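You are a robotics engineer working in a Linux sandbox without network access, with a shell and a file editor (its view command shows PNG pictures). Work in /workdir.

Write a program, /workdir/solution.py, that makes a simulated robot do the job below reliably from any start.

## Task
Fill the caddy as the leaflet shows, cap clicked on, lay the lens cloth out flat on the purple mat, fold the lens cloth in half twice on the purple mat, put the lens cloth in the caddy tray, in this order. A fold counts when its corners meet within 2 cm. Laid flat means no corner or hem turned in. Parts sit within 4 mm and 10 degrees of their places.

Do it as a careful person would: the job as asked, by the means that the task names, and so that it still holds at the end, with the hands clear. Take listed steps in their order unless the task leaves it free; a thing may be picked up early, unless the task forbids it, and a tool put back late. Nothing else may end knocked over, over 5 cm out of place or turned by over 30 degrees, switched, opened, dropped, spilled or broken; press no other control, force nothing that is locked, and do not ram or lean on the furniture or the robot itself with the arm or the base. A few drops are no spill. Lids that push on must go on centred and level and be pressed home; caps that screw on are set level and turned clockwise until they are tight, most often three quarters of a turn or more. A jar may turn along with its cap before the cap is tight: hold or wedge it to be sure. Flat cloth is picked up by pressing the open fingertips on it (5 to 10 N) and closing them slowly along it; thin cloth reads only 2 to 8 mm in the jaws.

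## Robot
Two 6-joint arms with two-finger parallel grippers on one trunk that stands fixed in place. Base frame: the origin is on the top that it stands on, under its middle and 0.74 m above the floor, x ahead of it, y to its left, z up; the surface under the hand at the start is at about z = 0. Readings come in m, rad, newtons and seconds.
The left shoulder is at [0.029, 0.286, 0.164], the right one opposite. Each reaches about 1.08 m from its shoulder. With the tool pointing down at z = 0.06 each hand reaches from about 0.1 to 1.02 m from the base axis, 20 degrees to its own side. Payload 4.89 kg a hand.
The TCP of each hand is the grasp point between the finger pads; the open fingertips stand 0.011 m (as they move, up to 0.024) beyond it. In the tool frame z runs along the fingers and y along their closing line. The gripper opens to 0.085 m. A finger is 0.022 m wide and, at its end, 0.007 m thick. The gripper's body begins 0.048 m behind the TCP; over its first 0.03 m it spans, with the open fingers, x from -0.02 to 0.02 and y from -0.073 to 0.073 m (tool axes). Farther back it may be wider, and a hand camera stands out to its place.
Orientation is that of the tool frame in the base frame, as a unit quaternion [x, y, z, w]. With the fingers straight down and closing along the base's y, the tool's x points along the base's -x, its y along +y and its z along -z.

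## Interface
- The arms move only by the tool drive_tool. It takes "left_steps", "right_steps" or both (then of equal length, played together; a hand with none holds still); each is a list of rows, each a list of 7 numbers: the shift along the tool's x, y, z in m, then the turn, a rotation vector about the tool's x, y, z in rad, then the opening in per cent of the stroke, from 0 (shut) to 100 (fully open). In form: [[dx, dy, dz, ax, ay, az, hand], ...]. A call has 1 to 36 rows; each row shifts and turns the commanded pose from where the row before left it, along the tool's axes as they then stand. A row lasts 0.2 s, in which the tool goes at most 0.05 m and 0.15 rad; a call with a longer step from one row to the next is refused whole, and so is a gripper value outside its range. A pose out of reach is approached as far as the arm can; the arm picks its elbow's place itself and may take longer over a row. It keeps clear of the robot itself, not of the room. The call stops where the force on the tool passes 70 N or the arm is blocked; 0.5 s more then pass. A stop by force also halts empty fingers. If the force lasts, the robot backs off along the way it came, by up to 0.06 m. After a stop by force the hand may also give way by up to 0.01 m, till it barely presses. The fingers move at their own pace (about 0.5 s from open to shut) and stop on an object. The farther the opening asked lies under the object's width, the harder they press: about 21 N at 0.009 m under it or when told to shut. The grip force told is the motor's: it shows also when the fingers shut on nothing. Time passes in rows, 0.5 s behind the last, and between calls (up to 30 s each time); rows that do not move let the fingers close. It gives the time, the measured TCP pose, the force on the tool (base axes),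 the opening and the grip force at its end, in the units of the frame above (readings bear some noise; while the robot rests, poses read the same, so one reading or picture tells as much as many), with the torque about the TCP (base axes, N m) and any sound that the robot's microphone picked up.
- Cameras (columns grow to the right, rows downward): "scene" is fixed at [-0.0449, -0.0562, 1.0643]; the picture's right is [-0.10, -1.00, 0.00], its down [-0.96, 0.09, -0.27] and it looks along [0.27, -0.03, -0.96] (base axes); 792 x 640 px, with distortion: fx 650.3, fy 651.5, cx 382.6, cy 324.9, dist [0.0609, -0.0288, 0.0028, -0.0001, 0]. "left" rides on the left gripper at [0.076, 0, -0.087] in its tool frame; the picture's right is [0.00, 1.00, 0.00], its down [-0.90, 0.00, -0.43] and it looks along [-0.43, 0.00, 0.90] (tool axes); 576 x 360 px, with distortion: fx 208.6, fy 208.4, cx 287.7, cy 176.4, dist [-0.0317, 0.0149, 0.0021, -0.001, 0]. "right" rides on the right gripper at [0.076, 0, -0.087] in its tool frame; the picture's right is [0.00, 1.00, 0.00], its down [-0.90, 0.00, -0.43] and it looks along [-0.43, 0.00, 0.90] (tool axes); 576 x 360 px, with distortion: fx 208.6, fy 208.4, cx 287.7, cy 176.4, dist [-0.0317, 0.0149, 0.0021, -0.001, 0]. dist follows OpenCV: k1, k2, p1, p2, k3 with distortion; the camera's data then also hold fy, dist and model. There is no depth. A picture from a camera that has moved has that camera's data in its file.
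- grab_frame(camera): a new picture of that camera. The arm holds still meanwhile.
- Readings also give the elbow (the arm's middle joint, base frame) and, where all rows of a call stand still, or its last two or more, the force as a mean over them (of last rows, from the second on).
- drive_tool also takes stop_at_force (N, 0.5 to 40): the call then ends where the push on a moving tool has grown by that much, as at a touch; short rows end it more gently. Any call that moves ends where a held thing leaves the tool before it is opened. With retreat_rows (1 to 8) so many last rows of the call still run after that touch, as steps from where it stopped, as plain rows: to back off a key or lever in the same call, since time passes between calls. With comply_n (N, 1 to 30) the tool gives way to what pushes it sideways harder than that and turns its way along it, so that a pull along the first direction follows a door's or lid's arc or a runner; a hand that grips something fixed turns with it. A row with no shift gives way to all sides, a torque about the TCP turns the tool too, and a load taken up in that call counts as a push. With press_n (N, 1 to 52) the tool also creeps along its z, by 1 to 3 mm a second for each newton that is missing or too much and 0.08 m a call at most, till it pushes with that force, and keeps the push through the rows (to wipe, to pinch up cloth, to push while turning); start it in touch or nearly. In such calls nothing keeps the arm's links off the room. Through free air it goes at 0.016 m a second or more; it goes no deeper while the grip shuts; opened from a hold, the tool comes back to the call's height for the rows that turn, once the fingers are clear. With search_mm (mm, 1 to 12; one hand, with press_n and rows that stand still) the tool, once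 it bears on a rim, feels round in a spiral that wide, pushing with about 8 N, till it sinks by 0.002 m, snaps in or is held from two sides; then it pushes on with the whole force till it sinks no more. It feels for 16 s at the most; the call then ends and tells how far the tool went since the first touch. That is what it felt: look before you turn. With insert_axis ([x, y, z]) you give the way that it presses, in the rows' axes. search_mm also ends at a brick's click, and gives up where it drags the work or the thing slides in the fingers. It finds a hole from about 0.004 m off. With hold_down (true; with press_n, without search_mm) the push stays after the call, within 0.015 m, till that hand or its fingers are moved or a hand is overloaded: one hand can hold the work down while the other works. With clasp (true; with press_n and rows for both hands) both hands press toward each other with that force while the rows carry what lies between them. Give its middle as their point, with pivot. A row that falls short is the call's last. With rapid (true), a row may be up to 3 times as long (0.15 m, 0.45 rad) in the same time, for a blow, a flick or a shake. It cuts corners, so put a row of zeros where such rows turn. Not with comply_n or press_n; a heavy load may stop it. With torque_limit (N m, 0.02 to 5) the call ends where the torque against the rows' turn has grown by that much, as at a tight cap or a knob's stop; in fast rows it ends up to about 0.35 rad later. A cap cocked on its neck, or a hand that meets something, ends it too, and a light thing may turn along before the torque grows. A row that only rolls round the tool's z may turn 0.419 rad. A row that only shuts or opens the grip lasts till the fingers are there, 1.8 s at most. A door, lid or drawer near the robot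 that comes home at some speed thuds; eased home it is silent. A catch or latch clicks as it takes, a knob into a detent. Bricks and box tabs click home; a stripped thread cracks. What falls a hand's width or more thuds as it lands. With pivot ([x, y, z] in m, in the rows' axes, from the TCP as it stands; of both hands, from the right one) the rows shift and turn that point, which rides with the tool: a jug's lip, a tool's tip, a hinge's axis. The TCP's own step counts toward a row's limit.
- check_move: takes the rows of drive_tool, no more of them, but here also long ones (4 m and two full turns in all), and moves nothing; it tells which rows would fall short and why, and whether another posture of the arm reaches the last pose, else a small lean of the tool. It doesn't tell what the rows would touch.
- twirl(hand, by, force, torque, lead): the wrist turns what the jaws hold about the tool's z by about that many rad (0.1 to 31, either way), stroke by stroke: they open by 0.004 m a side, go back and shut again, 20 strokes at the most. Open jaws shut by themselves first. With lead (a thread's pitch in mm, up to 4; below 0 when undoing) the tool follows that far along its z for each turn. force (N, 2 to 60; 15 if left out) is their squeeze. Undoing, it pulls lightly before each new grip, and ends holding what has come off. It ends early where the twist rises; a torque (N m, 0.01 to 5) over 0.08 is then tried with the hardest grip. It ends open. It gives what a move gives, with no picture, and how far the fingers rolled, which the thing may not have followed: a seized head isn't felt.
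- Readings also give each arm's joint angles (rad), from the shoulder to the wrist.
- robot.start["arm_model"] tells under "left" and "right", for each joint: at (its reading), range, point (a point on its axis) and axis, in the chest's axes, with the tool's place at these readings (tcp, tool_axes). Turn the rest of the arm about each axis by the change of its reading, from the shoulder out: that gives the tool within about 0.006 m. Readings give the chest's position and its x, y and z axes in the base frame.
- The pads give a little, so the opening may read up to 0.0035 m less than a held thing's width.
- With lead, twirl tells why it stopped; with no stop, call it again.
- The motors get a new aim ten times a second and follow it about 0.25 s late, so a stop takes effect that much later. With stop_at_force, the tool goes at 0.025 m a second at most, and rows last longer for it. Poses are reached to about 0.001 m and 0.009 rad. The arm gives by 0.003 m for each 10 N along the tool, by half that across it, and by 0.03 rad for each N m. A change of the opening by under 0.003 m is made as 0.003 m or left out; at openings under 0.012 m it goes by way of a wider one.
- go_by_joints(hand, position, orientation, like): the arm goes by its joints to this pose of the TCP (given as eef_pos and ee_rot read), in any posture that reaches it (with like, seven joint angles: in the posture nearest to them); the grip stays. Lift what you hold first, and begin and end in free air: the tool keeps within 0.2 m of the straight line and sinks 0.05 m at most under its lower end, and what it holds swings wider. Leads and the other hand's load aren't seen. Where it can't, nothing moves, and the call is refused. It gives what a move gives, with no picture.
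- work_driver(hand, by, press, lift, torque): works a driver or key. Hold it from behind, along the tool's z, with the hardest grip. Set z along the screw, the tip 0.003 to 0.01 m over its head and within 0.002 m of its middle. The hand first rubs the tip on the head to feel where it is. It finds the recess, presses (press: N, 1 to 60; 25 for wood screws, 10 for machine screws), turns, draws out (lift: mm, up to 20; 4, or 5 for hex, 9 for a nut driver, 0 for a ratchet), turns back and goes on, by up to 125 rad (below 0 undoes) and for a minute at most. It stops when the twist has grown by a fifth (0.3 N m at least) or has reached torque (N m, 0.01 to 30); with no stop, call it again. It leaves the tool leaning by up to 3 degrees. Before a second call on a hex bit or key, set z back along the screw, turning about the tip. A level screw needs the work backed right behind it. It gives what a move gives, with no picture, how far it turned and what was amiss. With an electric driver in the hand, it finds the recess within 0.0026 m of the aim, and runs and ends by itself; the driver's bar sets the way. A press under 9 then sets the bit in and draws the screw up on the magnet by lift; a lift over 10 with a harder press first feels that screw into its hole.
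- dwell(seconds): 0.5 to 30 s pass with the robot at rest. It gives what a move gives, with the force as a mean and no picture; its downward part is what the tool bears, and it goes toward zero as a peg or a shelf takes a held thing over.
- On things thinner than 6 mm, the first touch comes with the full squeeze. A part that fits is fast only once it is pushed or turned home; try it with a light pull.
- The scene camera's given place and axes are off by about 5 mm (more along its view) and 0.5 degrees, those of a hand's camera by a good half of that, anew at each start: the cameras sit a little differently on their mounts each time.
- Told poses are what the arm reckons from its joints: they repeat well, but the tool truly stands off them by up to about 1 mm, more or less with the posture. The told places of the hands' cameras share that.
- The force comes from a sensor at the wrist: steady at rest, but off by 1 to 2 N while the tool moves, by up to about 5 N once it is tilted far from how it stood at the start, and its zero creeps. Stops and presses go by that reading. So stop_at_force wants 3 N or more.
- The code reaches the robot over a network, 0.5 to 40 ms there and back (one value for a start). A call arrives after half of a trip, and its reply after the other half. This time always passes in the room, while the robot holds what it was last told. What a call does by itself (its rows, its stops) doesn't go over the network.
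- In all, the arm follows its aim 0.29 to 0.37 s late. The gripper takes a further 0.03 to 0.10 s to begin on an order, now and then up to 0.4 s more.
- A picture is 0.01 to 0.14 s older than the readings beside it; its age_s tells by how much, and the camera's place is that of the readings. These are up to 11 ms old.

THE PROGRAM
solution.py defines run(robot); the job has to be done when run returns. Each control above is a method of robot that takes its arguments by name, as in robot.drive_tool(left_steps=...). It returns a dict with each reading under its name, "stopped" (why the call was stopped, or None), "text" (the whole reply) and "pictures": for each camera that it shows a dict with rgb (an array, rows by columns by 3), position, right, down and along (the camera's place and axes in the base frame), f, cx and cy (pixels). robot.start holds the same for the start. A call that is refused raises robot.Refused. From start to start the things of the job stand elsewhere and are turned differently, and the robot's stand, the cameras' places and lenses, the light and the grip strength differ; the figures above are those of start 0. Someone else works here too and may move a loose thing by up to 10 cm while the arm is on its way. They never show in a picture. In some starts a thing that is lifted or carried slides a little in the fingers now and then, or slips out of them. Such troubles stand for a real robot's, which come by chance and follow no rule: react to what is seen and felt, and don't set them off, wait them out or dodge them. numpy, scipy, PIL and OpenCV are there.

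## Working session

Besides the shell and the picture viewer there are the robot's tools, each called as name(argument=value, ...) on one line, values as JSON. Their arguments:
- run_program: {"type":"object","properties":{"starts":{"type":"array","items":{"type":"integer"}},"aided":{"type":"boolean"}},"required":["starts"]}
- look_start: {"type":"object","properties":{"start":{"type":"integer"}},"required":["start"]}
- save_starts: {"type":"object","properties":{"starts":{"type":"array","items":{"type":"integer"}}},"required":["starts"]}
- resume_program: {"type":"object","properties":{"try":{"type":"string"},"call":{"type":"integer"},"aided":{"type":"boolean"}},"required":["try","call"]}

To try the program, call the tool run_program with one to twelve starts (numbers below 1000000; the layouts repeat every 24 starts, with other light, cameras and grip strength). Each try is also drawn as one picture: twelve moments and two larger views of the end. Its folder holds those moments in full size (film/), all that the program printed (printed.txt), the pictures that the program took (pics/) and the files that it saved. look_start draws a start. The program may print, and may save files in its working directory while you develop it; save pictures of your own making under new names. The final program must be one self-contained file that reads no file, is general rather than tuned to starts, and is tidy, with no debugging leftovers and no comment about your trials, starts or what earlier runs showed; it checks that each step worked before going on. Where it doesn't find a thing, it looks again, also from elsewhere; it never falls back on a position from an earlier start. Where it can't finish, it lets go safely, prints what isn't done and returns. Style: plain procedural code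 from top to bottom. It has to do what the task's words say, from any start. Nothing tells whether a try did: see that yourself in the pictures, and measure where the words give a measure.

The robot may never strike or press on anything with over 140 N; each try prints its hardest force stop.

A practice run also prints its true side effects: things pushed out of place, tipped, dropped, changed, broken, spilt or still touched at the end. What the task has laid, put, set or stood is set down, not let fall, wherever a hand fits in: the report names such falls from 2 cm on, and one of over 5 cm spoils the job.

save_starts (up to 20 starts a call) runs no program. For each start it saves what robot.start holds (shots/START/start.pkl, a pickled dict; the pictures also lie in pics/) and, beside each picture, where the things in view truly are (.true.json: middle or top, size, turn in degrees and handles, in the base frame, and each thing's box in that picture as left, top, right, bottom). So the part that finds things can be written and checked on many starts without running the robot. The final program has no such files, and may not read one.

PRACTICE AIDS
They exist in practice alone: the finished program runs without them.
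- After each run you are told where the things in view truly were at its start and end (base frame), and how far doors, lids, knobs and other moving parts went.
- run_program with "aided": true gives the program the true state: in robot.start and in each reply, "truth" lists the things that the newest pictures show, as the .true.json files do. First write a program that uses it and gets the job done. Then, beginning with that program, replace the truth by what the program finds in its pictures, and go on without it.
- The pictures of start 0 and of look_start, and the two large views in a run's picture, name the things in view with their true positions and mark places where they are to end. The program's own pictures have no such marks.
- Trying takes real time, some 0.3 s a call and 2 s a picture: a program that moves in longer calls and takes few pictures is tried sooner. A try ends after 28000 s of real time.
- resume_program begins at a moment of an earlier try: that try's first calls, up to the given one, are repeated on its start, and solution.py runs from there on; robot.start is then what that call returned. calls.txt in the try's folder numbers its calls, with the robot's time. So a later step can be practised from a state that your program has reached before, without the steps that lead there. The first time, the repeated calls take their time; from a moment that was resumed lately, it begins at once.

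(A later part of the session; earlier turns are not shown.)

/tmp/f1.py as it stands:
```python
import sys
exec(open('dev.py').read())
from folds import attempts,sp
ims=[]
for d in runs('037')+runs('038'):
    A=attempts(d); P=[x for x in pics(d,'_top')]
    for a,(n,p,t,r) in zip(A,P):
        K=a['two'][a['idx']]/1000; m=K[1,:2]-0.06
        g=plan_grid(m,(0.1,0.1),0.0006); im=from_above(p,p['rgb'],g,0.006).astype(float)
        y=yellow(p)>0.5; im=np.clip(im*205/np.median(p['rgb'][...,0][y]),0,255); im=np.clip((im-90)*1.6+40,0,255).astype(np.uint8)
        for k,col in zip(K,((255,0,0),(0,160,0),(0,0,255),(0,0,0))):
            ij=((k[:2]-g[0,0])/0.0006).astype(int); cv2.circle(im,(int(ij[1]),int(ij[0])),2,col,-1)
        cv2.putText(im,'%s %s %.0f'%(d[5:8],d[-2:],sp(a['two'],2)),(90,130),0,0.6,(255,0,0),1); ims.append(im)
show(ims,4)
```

```bash
cd /workdir; cat src/room.py src/find.py
```

```text
# ---------------------------------------------------------------- the mat and the caddy

MAT_TOP = 0.002


def mat_edge(mat):
    """The mat's border; mat is x, y, turn, length and width."""
    points, normals = box_edge(np.zeros(2), np.ones(2), 0.06, 0.04)
    return placed(mat[:3], points * mat[3:5]), placed(mat[:3] * [0, 0, 1], normals)


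def rough_box(pic, mask, z):
    """Middle, turn and sides of the rectangle round the largest patch of a colour, or None."""
    grid = plan_grid((0.35, -0.2), (0.4, 0.7), 0.004)
    patch = largest(ndimage.binary_opening(from_above(pic, mask, grid, z) > 0.5, iterations=2))
    if patch.sum() * 0.004 ** 2 < 0.01:
        return None
    middle, size, turn = cv2.minAreaRect(outline_of(patch, grid).astype(np.float32))
    quarters = int(np.round(turn / 90))
    return np.array([*middle, np.radians(turn - 90 * quarters), *(size[::-1] if quarters % 2 else size)])


def calibrate(views, mat):
    """Fit the mat and the mounts of both hand cameras to the mat's border in all the views."""
    def parts(x):
        return x[:5], dict(zip(HANDS, x[5:].reshape(2, 6)))

    def misses(x):
        mat, mounts = parts(x)
        points, normals = mat_edge(mat)
        out = [edge_misses(remounted(pic, mounts[hand]), pixels[ok], points[ok], normals[ok], z[ok]) / 0.4
               for (hand, pic), (pixels, ok, z) in zip(views, found)]
        return np.concatenate(out + [x[5:] / np.tile([0.004] * 3 + [0.006] * 3, 2)])

    x = np.concatenate([mat, S["mount"]["left"], S["mount"]["right"]])
    for reach in (0.02, 0.009, 0.006):
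        mat, mounts = parts(x)
        points, normals = mat_edge(mat)
        found = []
        for hand, raw in views:
            pic = remounted(raw, mounts[hand])
            r, g, b = channels(pic, 0.6)
            z = np.where(((pic["position"][:2] - points) * normals).sum(1) > 0, 0.0, MAT_TOP)
            found.append((*edge_pixels(pic, 0.35 * r + 0.65 * b - 1.1 * g, points, normals, z, reach), z))
        fit = least_squares(misses, x, loss="cauchy", x_scale=0.001)
        x = fit.x
    S["mat"], S["mount"] = parts(x)
    return float(np.median(np.abs(fit.fun)) * 0.4)


CADDY_SIZE = np.array([0.251, 0.195])
CADDY_TOP = 0.02
TRAY = np.array([-0.0275, 0.0])
TRAY_SIDE = 0.183
TRAY_FLOOR = 0.004
SEATS = {"brush": np.array([0.094, -0.002]), "tube": np.array([0.094, -0.075]), "bottle": np.array([0.094, 0.075])}


def fit_place(pic, place, edges, reaches):
    """Move a flat model till its edges lie on the picture's; gives the place and the share of edges that fit.

    Each edge is an image that falls outward across it, points, normals, and its heights
    where it faces the camera and where it faces away."""
    for reach in reaches:
        found = []
        for image, points, normals, facing_z, away_z in edges:
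            outward = placed(place * [0, 0, 1], normals)
            z = np.where(((pic["position"][:2] - placed(place, points)) * outward).sum(1) > 0, facing_z, away_z)
            pixels, ok = edge_pixels(pic, image, placed(place, points), outward, z, reach)
            found.append((pixels[ok], points[ok], outward[ok], z[ok]))
        pixels, points, outward, z = (np.concatenate(part) for part in zip(*found))
        if len(z) < 12:
            return place, 0.0
        start = place

        def misses(x):
            return np.append(edge_misses(pic, pixels, placed(x, points), outward, z), (x - start) * [20, 20, 2])

        place = least_squares(misses, start, loss="cauchy", f_scale=0.5, x_scale=0.001).x
    return place, float(np.mean(np.abs(misses(place)[:-3]) < 1.2))


def fit_caddy(pic, place):
    """The caddy's place from its border, its tray and the rims of its empty holes."""
    r, g, b = channels(pic, 0.6)
    border = [(ndimage.grey_closing(g - r, 7), *box_edge(np.zeros(2), CADDY_SIZE, 0.015, 0.008), 0.0, CADDY_TOP)]
    place = fit_place(pic, place, border, (0.008, 0.005))[0]
    rims = {"tube": ring_edge(SEATS["tube"], 0.0232), "bottle": ring_edge(SEATS["bottle"], 0.0314),
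            "brush": box_edge(SEATS["brush"], np.array([0.016, 0.104]), 0.004, 0.004),
            "tray": box_edge(TRAY, np.full(2, TRAY_SIDE), 0.008, 0.006)}
    inner = [(-np.log(g), *rim, CADDY_TOP, CADDY_TOP) for name, rim in rims.items() if name not in S["done"]]
    return fit_place(pic, place, border + inner, (0.0035, 0.0025))


def find_caddy(pic, least=0.6):
    """Note the caddy's place if the picture shows at least this share of it in its own colour."""
    cell, mask, covered = 0.003, teal(pic), yellow(pic)
    grid = plan_grid((0.35, -0.2), (0.4, 0.7), 0.01)
    middle = grid[largest(from_above(pic, mask, grid, CADDY_TOP) > 0.5)]
    best, place = least, None
    for turn in np.arange(-0.6, 0.61, 0.05) if len(middle) else []:
        grid = placed(np.append(middle.mean(0), turn), plan_grid((0.0, 0.0), (0.24, 0.24), cell))
        pixels = project(pic, np.dstack([grid, np.full(grid.shape[:2], CADDY_TOP)]))
        votes = sample(1.3 * mask + 0.3 * covered - 0.3, pixels) * in_sight(pixels)
        share = ndimage.uniform_filter(votes, np.round(CADDY_SIZE / cell).astype(int), mode="constant")
        if share.max() > best:
            best, place = share.max(), np.append(grid.reshape(-1, 2)[share.argmax()], turn)
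    if place is None:
        return False
    place, fitting = fit_caddy(pic, place)
    log("caddy", np.round(place, 4), "%.2f %.2f" % (best, fitting))
    if fitting > 0.6:
        S["caddy"] = place
    return fitting > 0.6


def raw_picture(hand):
    pic = S["robot"].grab_frame(camera=hand)["pictures"][hand]
    if hand not in S["gain"]:
        S["gain"][hand] = grey_gain(pic)
    return {**pic, "gain": S["gain"][hand]}


def look(hand):
    return remounted(raw_picture(hand), S["mount"][hand])


def on_mat(dx, dy):
    return placed(S["mat"][:3], [dx, dy])


def over_mat(points, margin=0.0):
    return within(S["mat"][:3], S["mat"][3:5], points, margin)


def over_tray(points, margin=0.0):
    return within(np.append(placed(S["caddy"], TRAY), S["caddy"][2]), TRAY_SIDE, points, margin)


def floor_at(xy):
    """The height of what a loose part rests on at this place."""
    return TRAY_FLOOR if over_tray(xy) else CADDY_TOP if within(S["caddy"], CADDY_SIZE, xy) else 0.0


def find_mat():
    """Find the mat and the caddy, and calibrate both hand cameras on the mat."""
    park("left")
    for x, y in ((0.36, -0.12), (0.4, -0.4), (0.36, 0.15), (0.46, -0.2)):
        travel("right", pose([x, y, 0.4], 0.0), 0.3)
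        first = raw_picture("right")
        mat = rough_box(first, purple(first), MAT_TOP)
        if mat is not None and min(mat[3:]) > 0.3:
            break
    else:
        raise Trouble("the purple mat was not found")
    S["mat"] = mat
    views = [("right", first)]
    for dx, dy, z, heading in ((0.0, -0.02, 0.28, -1.57), (0.12, -0.12, 0.12, 0.0), (0.12, 0.14, 0.12, 1.57), (0.0, 0.0, 0.28, 1.57)):
        travel("right", pose([*on_mat(dx, dy), z], heading), 0.12)
        views.append(("right", raw_picture("right")))
    if calibrate(views, mat) > 0.5:
        raise Trouble("the mat's border does not fit the pictures")
    S["views"] = views
    if not any(find_caddy(remounted(raw, S["mount"]["right"])) for _, raw in views):
        search_caddy()


def search_caddy():
    for dx, dy in ((0.0, -0.25), (0.05, -0.15), (0.05, -0.35)):
        travel("right", pose([*on_mat(dx, dy), 0.36], 0.0), 0.2)
        if find_caddy(look("right")):
            return
    raise Trouble("the caddy was not found")
# ---------------------------------------------------------------- finding the parts

# radius, height, and for the upright parts their coloured bands (colour, from z, to z)
PARTS = {
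    "brush": {"radius": 0.0065, "height": 0.013, "grasp": 0.027},
    "tube": {"radius": 0.011, "height": 0.072, "grasp": 0.066, "bands": [(green, 0.005, 0.021), (green, 0.053, 0.063)]},
    "bottle": {"radius": 0.015, "height": 0.099, "grasp": 0.07, "bands": [(blue, 0.051, 0.063)]},
    "cap": {"radius": 0.011, "height": 0.025, "grasp": 0.028, "bands": [(blue, 0.002, 0.025)]},
}


def patches_of(pic, colour):
    """The ray to each patch of this colour, and the patch's area as it would be at a depth of 1 m."""
    weight = colour(pic)
    labels, count = ndimage.label(weight > 0)
    patches = np.arange(1, count + 1)
    weight *= weight > 0.35 * np.append(0, ndimage.maximum(weight, labels, patches))[labels]
    areas = ndimage.sum(weight, labels, patches)
    middles = np.reshape(ndimage.center_of_mass(weight, labels, patches), (-1, 2))[:, ::-1]
    keep = (areas > 6) & in_sight(middles)
    return [(ray, area / pic["f"] ** 2 / np.linalg.norm(ray))
            for area, ray in zip(areas[keep], rays(pic, middles[keep])) if ray[2] < -0.2]


def upright_sightings(pic, name, foot):
    """Places where a patch of the picture has the colour and the size of the standing part's band."""
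    radius, found = PARTS[name]["radius"], []
    for colour, low, high in PARTS[name]["bands"]:
        for ray, area in patches_of(pic, colour):
            depth = (foot + (low + high) / 2 - pic["position"][2]) / ray[2]
            slant = unit(ray)
            face = 2 * radius * (high - low) * np.linalg.norm(slant[:2])
            xy = pic["position"][:2] + ray[:2] * depth
            if high < PARTS[name]["height"]:
                xy += 0.95 * radius * unit(ray[:2])
            else:
                face -= np.pi * radius ** 2 * slant[2]
            if 0.4 < (size := area * depth ** 2 / face) < 1.7:
                found.append(np.array([*xy, size]))
    return found


def lying_sightings(pic, name):
    """Places where a patch of the picture may be the band of the part lying on its side."""
    found = []
    for (ray, area), foot in product(patches_of(pic, PARTS[name]["bands"][0][0]), (0.0, TRAY_FLOOR, CADDY_TOP)):
        depth = (foot + 1.4 * PARTS[name]["radius"] - pic["position"][2]) / ray[2]
        xy = pic["position"][:2] + ray[:2] * depth
        if 1.2e-4 < area * depth ** 2 < 9e-4 and floor_at(xy) == foot:
            found.append(np.array([*xy, 0.6]))
    return found


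def brush_sightings(pic, middle, half, foot):
    """Places and turns of a dark bar with a tan tip."""
    cell = 0.002
    grid = plan_grid(middle, half, cell)
    pixels = project(pic, np.dstack([grid, np.full(grid.shape[:2], foot + 0.008)]))
    r, g, b = (sample(c, pixels, 1.0) for c in channels(pic, 0.6))
    seen = in_sight(pixels)
    bright = ndimage.maximum_filter(cv2.blur(np.maximum(g, b), (3, 3)), 15)
    dark = seen * np.clip((0.62 - np.maximum.reduce([r, g, b]) / bright) / 0.15, 0, 1)
    tan = seen * np.clip((r / g - 1.05) / 0.09, 0, 1) * np.clip((g / b - 1.02) / 0.06, 0, 1) * (g < 1.6 * b)
    cells = np.argwhere((cv2.blur(dark, (3, 3)) > 0.7) & (ndimage.maximum_filter(tan, 45) > 0.5))
    turns = np.radians(np.arange(0, 360, 6))

    def mean_of(image, alongs, acrosses):
        spots = np.array([[placed(np.array([0, 0, turn]), [s, t]) for s in alongs for t in acrosses] for turn in turns])
        index = cells[:, None, None] + np.round(spots / cell).astype(int) + 32
        return np.pad(image, 32)[index[..., 0], index[..., 1]].mean(-1)

    handle, tip = np.linspace(-0.047, 0.019, 7), (0.036, 0.041, 0.046)
    score = (0.7 * (mean_of(dark, handle, (-0.003, 0.003)) - mean_of(dark, handle[::2], (-0.017, 0.017)) / 2
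                    - mean_of(dark, (-0.058, 0.028), (0.0,)) / 2)
             + 0.3 * (mean_of(tan, tip, (-0.003, 0.003)) - mean_of(tan, tip, (-0.015, 0.015)) / 2))
    found = []
    for i in sorted(np.flatnonzero(score.max(1) > 0.8), key=lambda i: -score[i].max()):
        if all(dist(grid[tuple(cells[i])], other[:2]) > 0.04 for other in found):
            found.append(np.array([*grid[tuple(cells[i])], turns[score[i].argmax()], score[i].max()]))
    return found


def fit_brush(pic, place, foot):
    """The brush's place from the edges of its dark handle."""
    points, normals = box_edge(np.array([-0.014, 0.0]), np.array([0.072, 0.013]), 0.003, 0.002)
    ferrule = normals[:, 0] > 0.5
    edge = (-channels(pic, 0.6)[1], points, normals, foot + np.where(ferrule, 0.013, 0.002), foot + np.where(ferrule, 0.013, 0.011))
    return fit_place(pic, place, [edge], (0.005, 0.003))


def sightings(pic, name, middle, half, foot=None):
    """Where the picture shows the part, with its foot at this height or else on what is there."""
    if foot is None:
        return [s for z in (0.0, TRAY_FLOOR, CADDY_TOP) for s in sightings(pic, name, middle, half, z) if floor_at(s[:2]) == z]
    if name == "brush":
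        return brush_sightings(pic, middle, half, foot)
    return [s for s in upright_sightings(pic, name, foot) if np.all(np.abs(s[:2] - middle) < half)]


def sight_near(pic, name, xy, radius, foot=None):
    """The part's place in the picture, if it is within that radius of xy."""
    seen = [s for s in sightings(pic, name, xy, (radius + 0.07,) * 2, foot) if dist(s[:2], xy) < radius]
    if not seen:
        return None
    nearest = min(seen, key=lambda s: dist(s[:2], xy))
    if name == "brush":
        place, share = fit_brush(pic, nearest[:3], foot or floor_at(nearest[:2]))
        return place if share > 0.35 else None
    return np.array([*np.mean([s[:2] for s in seen if dist(s[:2], nearest[:2]) < 0.006], axis=0), 0.0])


def toppled_place(pic, name, xy):
    """From a picture taken straight above a round part: its place and the way to its top, or None if it stands on its foot."""
    grid, z = plan_grid(xy, (0.08, 0.08), 0.001), floor_at(xy) + 1.6 * PARTS[name]["radius"]
    labels, count = ndimage.label(from_above(pic, PARTS[name]["bands"][0][0](pic), grid, z) > 0.5)
    patches = sorted((p for p in (grid[labels == k + 1] for k in range(count)) if len(p) > 120), key=lambda p: dist(p.mean(0), xy))
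    if len(patches) < len(PARTS[name]["bands"]):
        return None
    if name == "tube":
        foot, top = (p.mean(0) for p in sorted(patches[:2], key=len, reverse=True))
        return np.array([*(foot + top) / 2, angle_of(top - foot)]) if abs(dist(foot, top) - 0.047) < 0.008 else None
    middle, sides, turn = cv2.minAreaRect(patches[0].astype(np.float32))
    place = np.array([*middle, np.radians(turn + 90 * (sides[0] > sides[1]))])
    r, g, b = channels(pic)
    if name == "bottle":
        pale = from_above(pic, np.minimum(r, g), placed(place, plan_grid((0.0, 0.0), (0.045, 0.012), 0.003)), z)
        place[2] += np.pi * (pale[-6:].mean() > pale[:6].mean())
        return place if max(sides) > 0.025 and min(sides) < 0.02 else None
    oblong = cv2.minEnclosingCircle(patches[0].astype(np.float32))[1] > 0.0144
    hollow = from_above(pic, b, plan_grid(middle, (0.005, 0.005), 0.001), z).mean() < 0.7 * np.percentile(from_above(pic, b, patches[0][None], z), 90)
    log("cap", cv2.minEnclosingCircle(patches[0].astype(np.float32))[1], hollow)
    return np.array([*middle, wrap(4 * place[2]) / 4]) if oblong or hollow else None


def agreed_place(name, views):
    """The place at which the most views show the part, if at least two do."""
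    best, place = 1.0, None
    for guess in (s for view in views for s in view):
        alike = [min(view, key=lambda s: dist(s[:2], guess[:2])) for view in views if view]
        alike = [s for s in alike if dist(s[:2], guess[:2]) < 0.009]
        support = sum(min(s[-1], 1.0) for s in alike)
        if len(alike) > 1 and support > best:
            best, place = support, np.array([*np.mean([s[:2] for s in alike], axis=0), guess[2] * (name == "brush")])
    return place


def cloth_cells(pic, z=0.015, cell=0.003):
    """Places in plan that the picture shows covered by the cloth."""
    grid = plan_grid((0.25, -0.1), (0.5, 0.65), cell)
    return grid[largest(from_above(pic, yellow(pic), grid, z) > 0.5)]


def may_be_at(xy):
    """Whether a part can be fetched from here: in reach, short of the wall and the leaflet, and not tried twice in vain."""
    ahead, aside = placed(S["mat"][:3] * [0, 0, -1], xy - S["mat"][:2])
    return (any(in_reach(hand, xy) for hand in HANDS) and np.linalg.norm(xy) > 0.1
            and ahead < (0.16 if aside < -0.1 else 0.31) and missed_before(xy) < 2)


def missed_before(xy):
    return sum(dist(xy, spot) < 0.015 for spot in S["missed"])


def without_known_parts(pic):
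    """The picture with the bands of the parts whose places are known painted over."""
    rgb, cube = pic["rgb"].copy(), 0.016 * np.array(list(product((-1, 1), repeat=3)))
    for name, place in S["parts"].items():
        for _, low, high in PARTS[name].get("bands", []):
            pixels = project(pic, at(place, S["feet"].get(name, 0.0) + (low + high) / 2) + cube)
            if pixels.min() > -1e3:
                cv2.fillConvexPoly(rgb, cv2.convexHull(pixels.astype(np.int32)), (128, 128, 128))
    return {**pic, "rgb": rgb}


def survey_stands():
    """Poses to look from: first across the table beside the mat, then down on the cloth, then from the other sides."""
    for dx, dy, heading in ((0.17, 0.04, 1.57), (0.02, 0.04, 1.57), (-0.12, 0.1, 1.75)):
        yield pose([*on_mat(dx, dy), 0.25], heading, 0.4 * way(heading))
    if len(S["cloth"]):
        middle = S["cloth"].mean(0)
        for heading, shift in ((2.6, (0.05, 0.0)), (1.6, (0.07, 0.03)), (2.0, (0.09, -0.02))):
            yield pose([*(middle + shift), 0.2], heading)
    for dx, dy, heading in ((0.1, 0.18, 1.0), (0.1, 0.3, -1.57), (-0.1, 0.3, -1.57), (0.05, 0.0, 0.0),
                            (-0.03, -0.08, -1.57), (0.1, -0.1, -1.57), (0.0, -0.25, 0.0), (0.05, -0.15, -2.4)):
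        yield pose([*on_mat(dx, dy), 0.25], heading, 0.3 * way(heading))


def survey(names, fallen=False):
    """Look over the table, from more places if need be, till the parts are found; gives those that are not."""
    park("left")
    views, missing, S["cloth"] = {name: [] for name in names}, list(names), []
    for count, stand in enumerate(survey_stands()):
        if count >= 3 and shortfall({"right": route_to("right", stand, 0.2)}):
            continue
        travel("right", stand, 0.2, grip=STROKE)
        pic = without_known_parts(look("right"))
        if count == 2:
            S["cloth"] = cloth_cells(pic)
        for name in missing:
            seen = sightings(pic, name, on_mat(-0.05, 0.0), (0.38, 0.46))
            seen += lying_sightings(pic, name) if fallen and name != "brush" else []
            views[name].append([s for s in seen if may_be_at(s[:2])])
        if count >= 2:
            found = {name: agreed_place(name, views[name]) for name in missing}
            S["parts"].update({name: place for name, place in found.items() if place is not None})
            missing = [name for name, place in found.items() if place is None]
            if not missing:
                break
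    return missing
```

```bash
cd /workdir; cat src/parts.py; cat src/dbg.py src/exp.py build.sh; cat f1.py
```

```text
# ---------------------------------------------------------------- filling the caddy

CARRY = 0.19            # a carried part passes over all the others at this height
FLOORS = {"brush": 0.0155, "tube": 0.004, "bottle": 0.004, "cap": 0.0815}


def jaw_opening(name):
    return 2 * PARTS[name]["radius"] + 0.013


def hand_clearance(q, opening, name=None):
    """The least gap in plan between the hand at this pose and the parts other than the named one."""
    half = opening / 2
    # each block of the hand: height of its underside over the TCP, reach back and ahead, half width
    blocks = [(-0.024, -0.012, 0.012, half + 0.012), (0.008, -0.02, 0.02, half + 0.034),
              (0.04, -0.04, 0.04, half + 0.036), (0.068, -0.1, 0.04, 0.04)]
    gap = 0.015
    for other, place in S["parts"].items():
        if other == name:
            continue
        spine = placed(place, [[s, 0.0] for s in (np.linspace(-0.045, 0.045, 7) if other == "brush" else [0.0])])
        s, t = (spine - q[:2]) @ way(q[3]), np.abs((spine - q[:2]) @ across(way(q[3])))
        for under, back, ahead, side in blocks:
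            if q[2] + under < PARTS[other]["height"] + 0.003:
                out = np.c_[np.maximum(back - s, s - ahead), t - side]
                apart = np.linalg.norm(np.maximum(out, 0), axis=1) + np.minimum(out.max(1), 0)
                gap = min(gap, apart.min() - PARTS[other]["radius"])
    return gap


def cloth_under_fingers(q, name):
    """The share of the fingers' landing places that the cloth covers."""
    if q[2] > 0.06 or not len(S["cloth"]):
        return 0.0
    s, t = (S["cloth"] - q[:2]) @ way(q[3]), (S["cloth"] - q[:2]) @ across(way(q[3]))
    return np.sum((np.abs(s) < 0.013) & (np.abs(t) < jaw_opening(name) / 2 + 0.01)) * 0.003 ** 2 / (0.026 * 0.034)


def grasp_pose(name, place, heading, along=0.0):
    return pose([*placed(place, [along, 0.0]), PARTS[name]["grasp"]], heading)


def viewing_pose(name, grasp):
    back = {"brush": 0.0, "cap": -0.02}.get(name, 0.03)
    return pose([*(grasp[:2] - back * way(grasp[3])), 0.14], grasp[3])


def choose_grasp(hand, name):
    """The heading and the point along the part with the most room, among those that the arm can take."""
    place = S["parts"][name]
    if name == "brush":
        options = [(place[2] + turn, along) for turn in (0.0, np.pi) for along in (-0.01, 0.005, -0.025)]
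    else:
        options = [(heading, 0.0) for heading in np.radians(np.arange(0, 360, 15))]

    def merit(option):
        q = grasp_pose(name, place, *option)
        return (hand_clearance(q, jaw_opening(name), name) - 0.03 * cloth_under_fingers(q, name)
                - 0.001 * abs(roll_of(hand, q)) - 0.1 * abs(option[1] + 0.01))

    for option in sorted(options, key=merit, reverse=True):
        q = grasp_pose(name, place, *option)
        if abs(roll_of(hand, q)) < ROLL_RANGE - 0.1 and not shortfall(
                {hand: route_to(hand, viewing_pose(name, q), 0.14) + [at_height(q, 0.14), q, at_height(q, CARRY)]}):
            return option
    return None


def holds(hand, name):
    return abs(width(hand) - 2 * PARTS[name]["radius"]) < 0.004


def forget(name):
    S["parts"].pop(name, None)
    S["feet"].pop(name, None)


def hover_over(hand, name):
    """Come over the part and follow it if it has been moved; gives the grasp pose, or None."""
    park(OTHER[hand])
    option = None
    for _ in range(5):
        old, option = S["parts"][name], option or choose_grasp(hand, name)
        if option is None:
            return None
        travel(hand, viewing_pose(name, grasp_pose(name, old, *option)), 0.14, grip=STROKE)
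        pic = look(hand)
        place = sight_near(pic, name, old[:2], 0.13, S["feet"].get(name))
        debug_part(name, old, place)
        if place is None:
            return None
        S["parts"][name], S["cloth"] = place, cloth_cells(pic)
        q = grasp_pose(name, place, option[0] + place[2] - old[2], option[1])
        if dist(place[:2], old[:2]) > 0.008 or abs(wrap(place[2] - old[2])) > 0.15:
            option = None
        elif cloth_under_fingers(q, name) < 0.1 or (better := choose_grasp(hand, name)) in (option, None):
            return q
        else:
            option = better
    return q if option else None


def take(hand, name):
    """Pick the part up; gives how it sits in the hand (ahead, slid down, turn), or None."""
    q = hover_over(hand, name)
    if q is None:
        return None
    foot = S["feet"].pop(name, floor_at(q[:2]))
    q[2] += foot
    log("clearance %.3f cloth %.2f" % (hand_clearance(q, jaw_opening(name), name), cloth_under_fingers(q, name)))
    go(hand, at_height(q, 0.14), at_height(q, q[2] + 0.015), grip=jaw_opening(name))
    go(hand, q, step=0.005, stop_at_force=6.0)
    still([hand], [0.0, 0.0])
    say("shut")
    if holds(hand, name):
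        place = None if name == "brush" else sight_near(look(hand), name, S["parts"][name][:2], 0.02, foot)
        place = S["parts"][name] if place is None else place
        debug_part(name, S["parts"][name], place)
        q = here(hand)
        go(hand, at_height(q, q[2] + 0.025), at_height(q, CARRY))
        if holds(hand, name):
            return np.array([(place[:2] - q[:2]) @ way(q[3]), 0.0, np.pi * np.round((place[2] - q[3]) / np.pi)])
    let_go(hand, name)
    return None


def let_go(hand, name):
    still([hand], [jaw_opening(name)] * 2)
    go(hand, shifted(hand, [0, 0, 0.02]), at_height(here(hand), max(0.15, here(hand)[2] + 0.04)))


def pose_for(name, held, place, foot):
    """The hand's pose that puts the part that it holds at this place."""
    heading = place[2] - held[2] * (name == "brush")
    return pose([*(place[:2] - held[0] * way(heading)), foot + PARTS[name]["grasp"] + held[1]], heading)


def slide_in_hand(pic, hand, name, held):
    """How far an upright part has slid down in the fingers since it was taken."""
    q = here(hand)
    axis = q[:2] + held[0] * way(q[3])
    best, slide = 0.004, 0.0
    for drop in np.arange(0.0, 0.02, 0.002) if name != "brush" else []:
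        place = sight_near(pic, name, axis, 0.015, q[2] - PARTS[name]["grasp"] - drop)
        if place is not None and dist(place[:2], axis) < best:
            best, slide = dist(place[:2], axis), drop
    return slide


def set_aside(hand, name, held):
    """Stand the held part on the mat, where both hands reach it."""
    spots = [on_mat(dx, dy) for dy in (0.1, 0.0) for dx in (0.03, 0.12, -0.06)]
    spot = next(s for s in spots if all(dist(s, p[:2]) > 0.08 for n, p in S["parts"].items() if n != name))
    place = np.array([*spot, -np.pi / 2 * SIDE[hand] + held[2] * (name == "brush")])
    q = pose_for(name, held, place, MAT_TOP)
    travel(hand, at_height(q, q[2] + 0.02), CARRY)
    go(hand, at_height(q, q[2] - 0.003), step=0.004, stop_at_force=3.0)
    let_go(hand, name)
    S["parts"][name] = place * [1, 1, name == "brush"]


def seat_of(name):
    turn = S["caddy"][2] - np.pi / 2 * (name == "brush")
    return np.array([*placed(S["caddy"], SEATS["bottle" if name == "cap" else name]), turn])


def view_caddy(turn=0.0):
    """A picture of the row of seats from in front of it, with the caddy's place brought up to date."""
    for _ in range(4):
        old = S["caddy"]
        travel("right", pose([*placed(old, [0.13 + 0.025 * abs(np.sin(turn)), 0.036 * np.sin(turn)]), 0.15], old[2] + turn), CARRY)
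        pic = look("right")
        if not find_caddy(pic, 0.25):
            search_caddy()
        elif dist(old[:2], S["caddy"][:2]) < 0.01:
            return pic
    raise Trouble("the caddy's seats were not found")


def put_in(name, held):
    """Bring the held part over its seat and lower it in; tells whether it went down all the way."""
    rim = FLOORS["bottle"] + PARTS["bottle"]["height"] if name == "cap" else CADDY_TOP
    for _ in range(3):
        pic = view_caddy(-np.pi / 2 - held[2] if name == "brush" else 0.0)
        if not holds("right", name):
            return False
        held[1] = slide_in_hand(pic, "right", name, held)
        log("slide", held)
        q = pose_for(name, held, seat_of(name), FLOORS[name])
        sunk = q[2] + {"brush": 0.003, "cap": 0.016}.get(name, 0.007)
        travel("right", pose_for(name, held, seat_of(name), rim + 0.014), 0.15)
        if not holds("right", name):
            return False
        if not go("right", at_height(q, q[2] - 0.008), step=0.004, stop_at_force=4.0)["stopped"]:
            continue
        say("down")
        if not holds("right", name):
            return False
        touched = here("right")[2]
        if touched > sunk:
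            say("search", still(["right"], [0.0] * 3, press_n=8, search_mm=4))
        if here("right")[2] < max(sunk, touched - 0.012):
            if name == "cap":
                still(["right"], [0.0] * 4, press_n=14)
            return True
    return False


def sits_well(name):
    pic = view_caddy()
    seat = seat_of(name)
    place = sight_near(pic, name, seat[:2], 0.03, FLOORS[name])
    log("sits", name, None if place is None else np.round(1000 * (place - seat)[:2], 1))
    if place is None:
        return False
    S["parts"][name], S["feet"][name] = place, FLOORS[name]
    if name == "brush":
        return dist(place[:2], seat[:2]) < 0.003 and abs(wrap(place[2] - seat[2])) < 0.05
    return dist(place[:2], seat[:2]) < 0.007


def press_cap():
    """Press the cap home with the shut fingertips; tells whether it was heard to snap."""
    top = pose([*seat_of("cap")[:2], FLOORS["cap"] + PARTS["cap"]["height"] + 0.024], S["caddy"][2])
    travel("right", at_height(top, top[2] + 0.02), 0.16, grip=0.0)
    still(["right"], [0.0])
    go("right", at_height(top, top[2] + 0.003), step=0.01)
    for push in (25, 38, 50):
        say("press", still(["right"], [0.0] * 7, press_n=push))
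        if S["snapped"]:
            break
    go("right", at_height(top, 0.17))
    return S["snapped"]


def hand_for(name):
    return "right" if in_reach("right", S["parts"][name]) else "left"


def look_down_on(hand, xy):
    """A picture from straight above this place, with the hand toward the open middle of the table."""
    park(OTHER[hand])
    stands = [pose([*(xy + 0.076 * way(heading)), 0.15], heading) for heading in np.arange(8) * np.pi / 4]
    for stand in sorted(stands, key=lambda q: dist(q[:2], on_mat(0.0, 0.05))):
        if abs(roll_of(hand, stand)) < ROLL_RANGE and not shortfall({hand: route_to(hand, stand, CARRY)}):
            travel(hand, stand, CARRY, grip=STROKE)
            break
    S["tag"] = "down"
    return look(hand)


def lay_on_mat(hand, name, place):
    """Carry a toppled part to the middle of the mat and lay it there, its top away from the robot."""
    grasps = [pose([*place[:2], floor_at(place[:2]) + 0.028], place[2] + turn) for turn in (0.0, np.pi)]
    grasps = [q for q in grasps if abs(roll_of(hand, q)) < ROLL_RANGE and not shortfall({hand: route_to(hand, q, CARRY)})]
    if not grasps:
        return False
    q = max(grasps, key=lambda q: hand_clearance(q, jaw_opening(name), name) - 0.001 * abs(roll_of(hand, q)))
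    travel(hand, at_height(q, 0.15), CARRY, grip=jaw_opening(name) + 0.004)
    go(hand, q, step=0.005, stop_at_force=6.0)
    still([hand], [0.0, 0.0])
    say("lying shut")
    by_its_ends = name == "cap" and width(hand) > 0.024
    q = pose([*on_mat(-0.04, -0.02), MAT_TOP + 0.024], q[3] - place[2] + np.pi / 2 * by_its_ends)
    if holds(hand, name):
        travel(hand, at_height(q, q[2] + 0.02), CARRY)
    if laid := holds(hand, name):
        go(hand, q, step=0.004, stop_at_force=3.0)
        S["parts"][name] = np.append(q[:2], 0.0)
    let_go(hand, name)
    say("lain")
    return laid


def quarter_turn(name, place):
    """Take the lying part with the fingers slanting along it, and tip it up on the end that faced the robot."""
    reach = {"tube": 0.04, "bottle": 0.045, "cap": 0.008}[name]        # from the part's foot to the fingertips
    tip = placed(place, [reach - {"tube": 0.034, "bottle": 0.057, "cap": 0.012}[name], 0.0])

    def slanting(z, lean):
        return on_fingertip(at(tip, MAT_TOP + z), place[2], way(place[2]), lean, jaw_opening(name), 0.0)

    park("left")
    travel("right", slanting(0.05, -1.05), CARRY, grip=jaw_opening(name) + 0.004)
    go("right", slanting(0.0115, -1.05), step=0.008)
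    still(["right"], [0.0, 0.0])
    say("slant shut")
    if holds("right", name):
        go("right", *(slanting(0.02 + reach * np.sin(turn), turn - 1.05) for turn in np.linspace(0, np.pi / 2, 5)), hold=2)
    if holds("right", name):
        go("right", slanting(reach - 0.006, np.pi / 2 - 1.05), step=0.003, stop_at_force=4.0)
    say("stood")
    let_go("right", name)
    S["parts"][name] = np.append(tip, 0.0)


def stand_up(name):
    """See that a round part stands on its foot; one that has toppled is laid on the mat and tipped up there."""
    laid = False
    for _ in range(8):
        hand, xy = hand_for(name), S["parts"][name][:2]
        place = toppled_place(look_down_on(hand, xy), name, xy)
        log("toppled", name, place, T(name) and (T(name)["centre"], T(name)["yaw"], T(name)["tilt"]))
        if place is None:
            return
        if laid and abs(wrap(place[2])) < 0.4:
            quarter_turn(name, place)
        elif not (laid := lay_on_mat(hand, name, place)):
            return


def seat_part(name, again):
    """One attempt to bring the part to its seat; tells whether it sits there. After a failed one it may have fallen."""
    if name not in S["parts"] and survey([name], again):
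        draw_out()      # it may lie under the cloth
        if survey([name], True):
            raise Trouble(f"the {name} was not found")
    if again and name != "brush" and name not in S["feet"]:
        stand_up(name)
    hand = hand_for(name)
    held = take(hand, name)
    if held is None:
        S["missed"].append(S["parts"][name][:2])
        forget(name)
        return False
    S["snapped"] = False
    if hand == "right" and put_in(name, held):
        let_go(hand, name)
    elif holds(hand, name):
        set_aside(hand, name, held)
        return False
    elif hand == "left" or not sits_well(name):
        forget(name)
        return False
    S["parts"][name], S["feet"][name] = seat_of(name), FLOORS[name]
    S["done"].append(name)
    clicked = name != "cap" or press_cap()
    if not (sits_well(name) and clicked):
        S["done"].remove(name)
    return name in S["done"]


def fill_caddy():
    survey(list(PARTS))
    say("surveyed")
    for name in PARTS:
        if not any(seat_part(name, attempt > 0) for attempt in range(10)):
            raise Trouble(f"the {name} could not be put in its place")
        S["missed"] = []
import time as _time, pickle as _pickle
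_T0 = _time.time()
_N = {'brush': 'dust brush', 'tube': 'swab tube', 'bottle': 'mist bottle', 'cap': 'mist bottle cap'}
_TR = {}
def log(*a):
    with open("log.txt", "a") as f: print(*a, file=f)
def T(name):
    return _TR.get(_N.get(name, name))
def keep(p, cam, tag, truth=None):
    S["n"] = S.get("n", 0) + 1
    _pickle.dump(({**p, "gain": S["gain"].get(cam, np.ones(3, np.float32)), "mount": S["mount"].get(cam)}, truth, {k: v for k, v in S["last"].items() if k not in ("pictures", "truth", "text", "arm_model")}), open("v%03d_%s_%s.pkl" % (S["n"], cam, tag or ""), "wb"))
def snap(cam, tag=None):
    S["tag"] = tag
    return look(cam) if cam != "scene" else S["robot"].grab_frame(camera=cam)["pictures"][cam]
class _Robot:
    def __init__(self, robot):
        self.r = robot; self.start = robot.start; self.Refused = robot.Refused; self.calls = 0
        for t in robot.start.get("truth", []): _TR[t["name"]] = t
    def __getattr__(self, name):
        def call(**k):
            r = getattr(self.r, name)(**k); self.calls += 1
            for t in r.get("truth", []): _TR[t["name"]] = t
            if name == "grab_frame":
                p = r["pictures"][k["camera"]]
                if k["camera"] not in S["gain"] and k["camera"] != "scene": S["gain"][k["camera"]] = grey_gain(p)
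                keep(p, k["camera"], S.pop("tag", None) or __import__("sys")._getframe(3).f_code.co_name, r.get("truth"))
            elif name == "check_move":
                if "fall short" in r["text"]: log("  check:", r["text"][:150].replace("\n", " "))
            else:
                snd = [l for l in r["text"].split("\n") if "sound" in l.lower() or "heard" in l.lower()]
                if snd or (r.get("stopped") and "stop_at_force" not in k): log("  #%d t=%.0f STOP" % (self.calls, r["time_s"]), str(r.get("stopped"))[:160], snd)
            return r
        return call
def restore():
    S.update(_pickle.loads(__import__("base64").b64decode(_STATE))); S["robot"].calls = _CALL0
def say(tag, r=None):
    _pickle.dump({k: v for k, v in S.items() if k not in ("robot", "last", "views", "n", "cloth", "grip")}, open("state_%d.pkl" % S["robot"].calls, "wb"))
    c = T("lens cloth") if S.get("cloth_log") else None
    f = lambda v: " ".join("%.0f" % (1000 * x) for x in v)
    log("[%s] #%d t=%.0f/%.0f" % (tag, S["robot"].calls, S["last"]["time_s"], _time.time() - _T0), " | ".join("%s %s h%.1f w%.1f" % (h[0], f(here(h)[:3]), here(h)[3], 1000 * width(h)) for h in HANDS if abs(here(h)[1]) < 0.85), ((r or {}).get("stopped") or "")[:70],
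        ("C " + ", ".join(f(k) for k in c["own_corners"]) + " open %.2f top %.0f" % (c["lies_open"], 1000 * c["top_z"])) if c else "")
def debug_part(name, old, place):
    t = T(name)
    if t is None or place is None: return log("part", name, old, place)
    h = [k for k in HANDS if abs(here(k)[1]) < 0.85][0]
    u = way(here(h)[3]); e = place[:2] - t["centre"][:2]
    log("part", name, "survey err", np.round(1000 * (old[:2] - t["centre"][:2]), 1), "close err along %.1f across %.1f" % (1000 * e @ u, 1000 * e @ across(u)), "yaw %.1f" % (np.degrees(place[2]) - t["yaw"]) if name == "brush" else "")


class _Enough(Exception): pass
def debug_view(line):
    say("view")
    if line is not None:
        c = corners_of(line); log("   area %.3f" % (area_of(line) / FLAT_AREA), "lacks", [int(round(1000 * v)) for v in lacks_of(c)], "blunt", [int(1000 * bluntness(line, k)) for k in c])
def debug_time():
    if S["last"]["time_s"] > S.get("limit", 1e9): raise _Enough()
def spread_of():
    c = np.array(T("lens cloth")["own_corners"])[:, :2]
    return 1000 * max(dist(a, b) for a in c for b in c)
def run(robot):
    begin(_Robot(robot))
    S["limit"] = 1050
    try:
        find_mat()
        fill_caddy()
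        S["cloth_log"] = True
        stow_cloth()
        print("DONE %.0f" % S["last"]["time_s"])
    except (Trouble, _Enough) as e:
        log("TROUBLE", e); print("TROUBLE", e)
    say("end")
#!/bin/bash
cd /workdir/src; for f in motion cam see room find parts cloth fold dbg exp; do [ -f $f.py ] && { cat $f.py; echo; }; done > ../solution.py; cd ..
if [ -n "$1" ]; then python3 - "$1" "$2" >> solution.py <<'P'
import sys,glob,base64,re
fs=sorted(glob.glob(sys.argv[1]+'/state_*.pkl'),key=lambda f:int(re.findall(r'state_(\d+)',f)[0]))
f=[f for f in fs if int(re.findall(r'state_(\d+)',f)[0])<=int(sys.argv[2])][-1]
print('_STATE = %r'%base64.b64encode(open(f,'rb').read()).decode()); print('_CALL0 = %s'%sys.argv[2])
P
fi
python3 -m py_compile solution.py
# attempts: pictures after fold 1 (last view_edge + view_cloth), truth corners [U+,L+,L-,U-], outcome offsets
exec(open('dev.py').read()); exec(open('src/parts.py').read()); exec(open('src/cloth.py').read()); exec(open('src/fold.py').read())
def log(*a): pass
def attempts(prefixes):
    for p in prefixes.split(','):
        for d in runs(p):
            st=sorted(glob.glob(d+'/state_*.pkl'),key=lambda f:int(f.split('_')[-1][:-4]))[-1]; S.update(pickle.load(open(st,'rb')))
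            P=[(n,q,tr(t,'lens cloth')) for n,q,t,r in pics(d) if any(k in n for k in ('view_edge','view_cloth','far','side'))]
            for i in range(1,len(P)-2):
                if 'view_edge' in P[i][0] and 'view_cloth' in P[i+1][0] and 'view_cloth' in P[i+2][0] and P[i+1][2] and 0.4<P[i+1][2]['lies_open']<0.6 and P[i+2][2]['lies_open']<0.36:
                    K=np.array(P[i+1][2]['own_corners'])*1000; o=np.argsort(K[:,1]); idx=[*o[2:][np.argsort(K[o[2:],0])],*o[:2][np.argsort(K[o[:2],0])][::-1]]
                    j=i
                    while 'view_edge' in P[j][0]: j-=1
                    Q=np.array(P[i+2][2]['own_corners'])[idx]*1000
                    yield dict(id=p+'_'+d.split('start')[-1],edge=P[i][1],above=P[i+1][1],K=K[idx],Q=Q,flat=np.array(P[j][2]['own_corners'])[idx]*1000,after=[x for x in P[i+2:i+5]],mat=S['mat'].copy())
if __name__=='__main__':
    A=list(attempts('038,039,051,066')); pickle.dump(A,open('/tmp/att.pkl','wb'))
    for k,a in enumerate(A):
        K,Q=a['K'],a['Q']; sp=max(dist(x[:2],y[:2]) for x in Q for y in Q)
        print('%2d %s'%(k,a['id']),'flat z','%2d %2d %2d %2d'%tuple(a['flat'][:,2]),'| f1 z %2d %2d %2d %2d'%tuple(K[:,2]),'U-L +(%3d %3d) -(%3d %3d)'%(*(K[0]-K[1])[:2],*(K[3]-K[2])[:2]),'| q',' '.join('%3d'%v for v in (Q-Q[1])[[0,2,3],:2].ravel()),'<%d>'%sp)
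```

```bash
cd /workdir; python3 f1.py; cat dev.py | head -40; cat folds2.py
```

```text
 0 038_53 flat z  3  6  8 14 | f1 z  5  3  7 18 U-L +( -4  -2) -(-13   8) | q   1  -3   4  -2  -6  -9 <12>
 1 038_54 flat z  3  3 19  3 | f1 z  6  5  3 13 U-L +( -9  -3) -( -4   2) | q  -8  -3  -1  -1  -2 -13 <13>
 2 038_62 flat z  3  7  3  3 | f1 z 10 11 10  8 U-L +(-15 -25) -( -6   5) | q  -9 -22  61 -25  56 -36 <70>
 3 038_63 flat z  3  8  3  6 | f1 z  7  6 11 10 U-L +( -9  -2) -( -4   0) | q -12  -2  -5  -1  -4  -9 <12>
 4 038_65 flat z  5 17 10  3 | f1 z  8  3  3  5 U-L +( -8  -4) -( -5   3) | q -12  -3  -7  -4 -15 -11 <18>
 5 038_65 flat z  3  7  3  3 | f1 z 10 13  5  6 U-L +( -4  -7) -( -7   4) | q   7  -1  64 -28  49 -36 <69>
 6 038_66 flat z  6  3  7  3 | f1 z  9  7  3  7 U-L +( -2  -2) -( -6   2) | q  -1  -4   2  -2  -3  -8 <8>
 7 038_67 flat z  8 14  3 14 | f1 z  8  3  3 16 U-L +( -7  -1) -(-10  11) | q  -5   2   3  -3 -12 -29 <31>
 8 039_56 flat z  3  3  3  3 | f1 z  5  3 10 10 U-L +( -5  -4) -( -2   9) | q -11  -5  -9 -14  -9  -5 <16>
 9 039_57 flat z  4  3  3  7 | f1 z  6  6  8 10 U-L +( -4  -3) -( -7   4) | q  -6   0   5  -3  -3  -6 <11>
10 039_61 flat z  3  3  6  3 | f1 z  5  3  7 12 U-L +(-10   1) -( -6   3) | q  -9   4   1  -3   7 -24 <32>
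11 039_68 flat z  5  3  4  5 | f1 z  8  8  4 13 U-L +( -7  -4) -( -5   0) | q  -8  -9  -6  -2   1 -16 <16>
12 039_69 flat z 14  5  4  3 | f1 z 16  3  3  5 U-L +(-18 -11) -( -7   2) | q -19  -9 -12   0 -14  -5 <21>
13 039_69 flat z  8 10  5 13 | f1 z 26 15 11 20 U-L +(-10   4) -(-17  13) | q -25   8  49 -28   6 -57 <82>
14 039_69 flat z 11  3  5 11 | f1 z 14  6 18 10 U-L +(-13  -4) -( -7   2) | q -16  -6  -9 -16 -17  -4 <18>
15 039_70 flat z  7  5  3  3 | f1 z 12  9  6  6 U-L +( -8  -4) -( -8  -2) | q -12  -3   4  -3   5 -10 <18>
16 039_70 flat z  3  3  9  3 | f1 z  8  8  3  5 U-L +( -9   3) -( -5   6) | q  -5   2   1  -1 -13 -43 <45>
17 039_71 flat z  3  6  3 10 | f1 z  6  3  3 14 U-L +( -6  -5) -( -6   5) | q -24   4  -8   0 -11  -3 <24>
18 039_71 flat z  3 10  3  3 | f1 z  7  3  8  9 U-L +( -9   1) -(-10   7) | q   0  -5   5  -2   1 -11 <11>
19 039_72 flat z  3  3  3  3 | f1 z  5  3  5  6 U-L +( -8  -5) -( -5   1) | q -13  -2  -4   1  -2  -9 <13>
20 039_74 flat z  3  3  5  6 | f1 z 20 18  3 11 U-L +(-12 -12) -( -4   7) | q -25  25 -91 -32  51 -31 <142>
21 039_74 flat z  8 17 14  3 | f1 z 10  3  3  9 U-L +( -7  -4) -( -8   3) | q  -8  -7 -10  -2  -3 -13 <13>
22 039_76 flat z  3  7  3  4 | f1 z  5  3  4  5 U-L +(-12   5) -( -2   7) | q  -3   2 -14  -4 -16 -14 <21>
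23 039_79 flat z  3 12  3  5 | f1 z  9  3  5  7 U-L +( -6  -3) -( -8   4) | q  -3   1  12  -1   2 -10 <15>
24 039_88 flat z  6  5  3  3 | f1 z  7  3 15 14 U-L +( -4  -7) -( -2  -2) | q  -9  -3  -9 -38  -6  -1 <39>
25 051_75 flat z  3  3  8  7 | f1 z  6  7  3 11 U-L +( -9  -3) -( -8   0) | q -11   0 -13   0 -11 -10 <14>
26 051_75 flat z  3  7  8  3 | f1 z  5  3  3  5 U-L +( -6  -4) -( -3   5) | q  -8  -4  -5  -6  -5 -11 <12>
27 051_77 flat z  6  6  5  3 | f1 z 19 21 30 18 U-L +( -5  -2) -(-14   3) | q -37 167  17 180 -52 193 <199>
28 051_77 flat z  3 14  8  4 | f1 z  7  3  8  9 U-L +( -6  -4) -( -9   0) | q  -6  -4   4 -10  -5 -14 <14>
29 051_78 flat z  3  3 10  8 | f1 z  7  3  3 13 U-L +( -3  -3) -( -6   4) | q   2   0   8  -1   4 -11 <11>
30 051_80 flat z  3  8  3  3 | f1 z  7  3 15 15 U-L +( -6  -9) -( -2  -1) | q   0   2  -1  -9  -6  -3 <11>
31 051_81 flat z  3  6  3  3 | f1 z 12 15  4  6 U-L +( -1   0) -( -5   3) | q  -3   6   0  14   0   1 <14>
32 051_82 flat z  3  3  3 10 | f1 z 10 10  7 11 U-L +( -2   2) -( -4   4) | q   5  -2  -2  -2  -3  -5 <8>
33 051_82 flat z  6  3  5 10 | f1 z 15  9  3 15 U-L +( -4   1) -(-10   4) | q -10   1  -5   1  -9  -4 <10>
34 051_84 flat z  8 11  3  5 | f1 z 11  3  6  7 U-L +( -6  -4) -( -6   1) | q  -7  -2  -4  -1 -11  -7 <13>
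35 051_85 flat z  3  3  9  3 | f1 z  5  3  4 11 U-L +( -8  -1) -( -6   2) | q  -4   3  -1   0 -11 -37 <40>
36 051_86 flat z  3  5  5  5 | f1 z  5  3  5 11 U-L +( -4   2) -( -5   5) | q   1  -2  10  -7   7 -23 <24>
37 051_87 flat z  4  3  3  4 | f1 z  8  5  9 10 U-L +(-10  -3) -( -3  -2) | q -10  -6 -69  34 -88  39 <96>
38 051_87 flat z 10  4  6  3 | f1 z 13  3  3  6 U-L +(-14 -12) -( -5   3) | q -16  -8   2  -4  -2 -11 <18>
39 051_89 flat z  4  3  3  3 | f1 z  7  3  9  9 U-L +(-13   4) -( -6   4) | q -10   0   3  -1  -2 -13 <15>
40 066_90 flat z  3  4  3  5 | f1 z  6 12 17 15 U-L +( -5  -9) -( -3  -4) | q  -5  -9 -16 -48  -8  -9 <50>
41 066_91 flat z  3  6  5 11 | f1 z  5  3  7 16 U-L +( -5  -2) -(-10   2) | q -10  -2  -1  -2 -18 -16 <24>
42 066_92 flat z  4  3  5  3 | f1 z  6  4  3  5 U-L +( -9  -6) -( -4  -2) | q  -5 -12  -5  -3  -6 -33 <33>
43 066_93 flat z  4  7  3  5 | f1 z  8  3  9  9 U-L +(-10  -3) -( -6  -2) | q -14  -6 -21  -9 -16  -7 <22>
44 066_93 flat z 12  3 17  3 | f1 z 15  6  3  9 U-L +(-12  -3) -( -6   2) | q -13  -5  -6  -8  -8 -18 <19>
45 066_94 flat z  3  3  3  7 | f1 z  5  9 15 17 U-L +(-13  -6) -(  0  -1) | q -22  -3 -17   0  -6  -6 <22>
46 066_95 flat z  4  5  9  5 | f1 z  8  3  3  7 U-L +(-10  -1) -( -8   5) | q -12  -1  -8   1  -8  -9 <12>
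47 066_96 flat z  3  3  3  3 | f1 z  5  4  9  8 U-L +( -4 -14) -( -6  -2) | q -18  -9  -5  -4 -20  -9 <21>
48 066_96 flat z  9  7  8  3 | f1 z 11  3  3  7 U-L +( -6  -4) -( -8   3) | q -11  -6  -1  -2 -36 -17 <39>
49 066_98 flat z  9  3 17  3 | f1 z 16 11  3  5 U-L +( -2   3) -( -7   2) | q   2  -4  83  -9  75 -47 <88>
50 066_99 flat z  8  3  3  3 | f1 z 10  5  3  5 U-L +( -9   4) -( -8   6) | q -10  -2   4  -2  -5 -12 <14>
51 066_100 flat z  3  3  3  8 | f1 z  6  3 14 14 U-L +( -3  -9) -( -3  -7) | q   7 -21 -10  -1   0 -17 <26>
52 066_100 flat z  3  7  3  3 | f1 z  5  3  7  6 U-L +( -9  -4) -( -7   3) | q -15  -3  -2  -1  -6  -9 <15>
53 066_101 flat z 11  3  5 10 | f1 z 15 14  3 15 U-L +( -7  -1) -( -6   5) | q  71 -27 -22 -13  80 -23 <102>
54 066_101 flat z  3 11  5  3 | f1 z  7  3  3  5 U-L +(-10 -11) -( -9  16) | q -23  -3   7  -5   2 -33 <39>
55 066_102 flat z  5  8  3 12 | f1 z 10  3 10 15 U-L +( -8  -6) -( -7   5) | q  -7 -10   0  -2  -8 -11 <13>
import pickle,glob,sys,os,json
for _f in ('motion','cam','see','room','find'): exec(open(f'src/{_f}.py').read())
def load(d,tag):
    return pickle.load(open(sorted(glob.glob(f'{d}/v*{tag}*.pkl'))[0],'rb'))
def tr(t,name):
    for x in t or []:
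        if x['name']==name: return x
def runs(p): return sorted(glob.glob(f'runs/{p}_*'),key=lambda f:int(f.split('start')[-1].split('_')[0]))
def show(ims,cols,name='view/a.png'):
    ims=list(ims); H=max(i.shape[0] for i in ims); W=max(i.shape[1] for i in ims)
    out=[]
    for i in ims:
        if i.ndim==2: i=np.dstack([i]*3)
        c=np.zeros((H,W,3),np.uint8); c[:i.shape[0],:i.shape[1]]=np.clip(i,0,255); out.append(c)
    while len(out)%cols: out.append(np.zeros((H,W,3),np.uint8))
    cv2.imwrite(name,np.vstack([np.hstack(out[i:i+cols]) for i in range(0,len(out),cols)])[:,:,::-1])
NM={'brush':'dust brush','tube':'swab tube','bottle':'mist bottle','cap':'mist bottle cap'}
def pics(d,tag=''):
    for f in sorted(glob.glob(f'{d}/v*{tag}*.pkl')):
        p,t,r=pickle.load(open(f,'rb'))
        yield os.path.basename(f)[1:-4],(remounted(p,p['mount']) if p.get('mount') is not None else p),t,r
# per attempt: corner offsets rel. L+ when fresh, after neatening, in tray
import sys,glob,numpy as np
from folds import C,sp
for p in sys.argv[1].split(','):
  for d in sorted(glob.glob(f'runs/{p}_*'),key=lambda f:int(f.split('start')[-1].split('_')[0])):
    idx=None; row=''
    for l in open(d+'/log.txt'):
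        if l.startswith('[strip]') and ' C ' in l:
            if row: print(row); row=''
            K=C(l); o=np.argsort(K[:,1]); idx=[*o[2:][np.argsort(K[o[2:],0])],*o[:2][np.argsort(K[o[:2],0])][::-1]]; z1=K[idx,2]
        for tag in ('fresh','quarter','tray'):
            if l.startswith('['+tag+']') and idx is not None:
                K=C(l)[idx]
                if not row: row='%s %s %s z%s'%(p,d.split('start')[-1],l.split()[1],' '.join('%2d'%z for z in z1))
                row+=' |%s '%tag[0]+' '.join('%3d'%v for v in (K-K[1])[[0,2,3],:2].ravel())+' <%2.0f>'%sp(K,2)
    if row: print(row)
```

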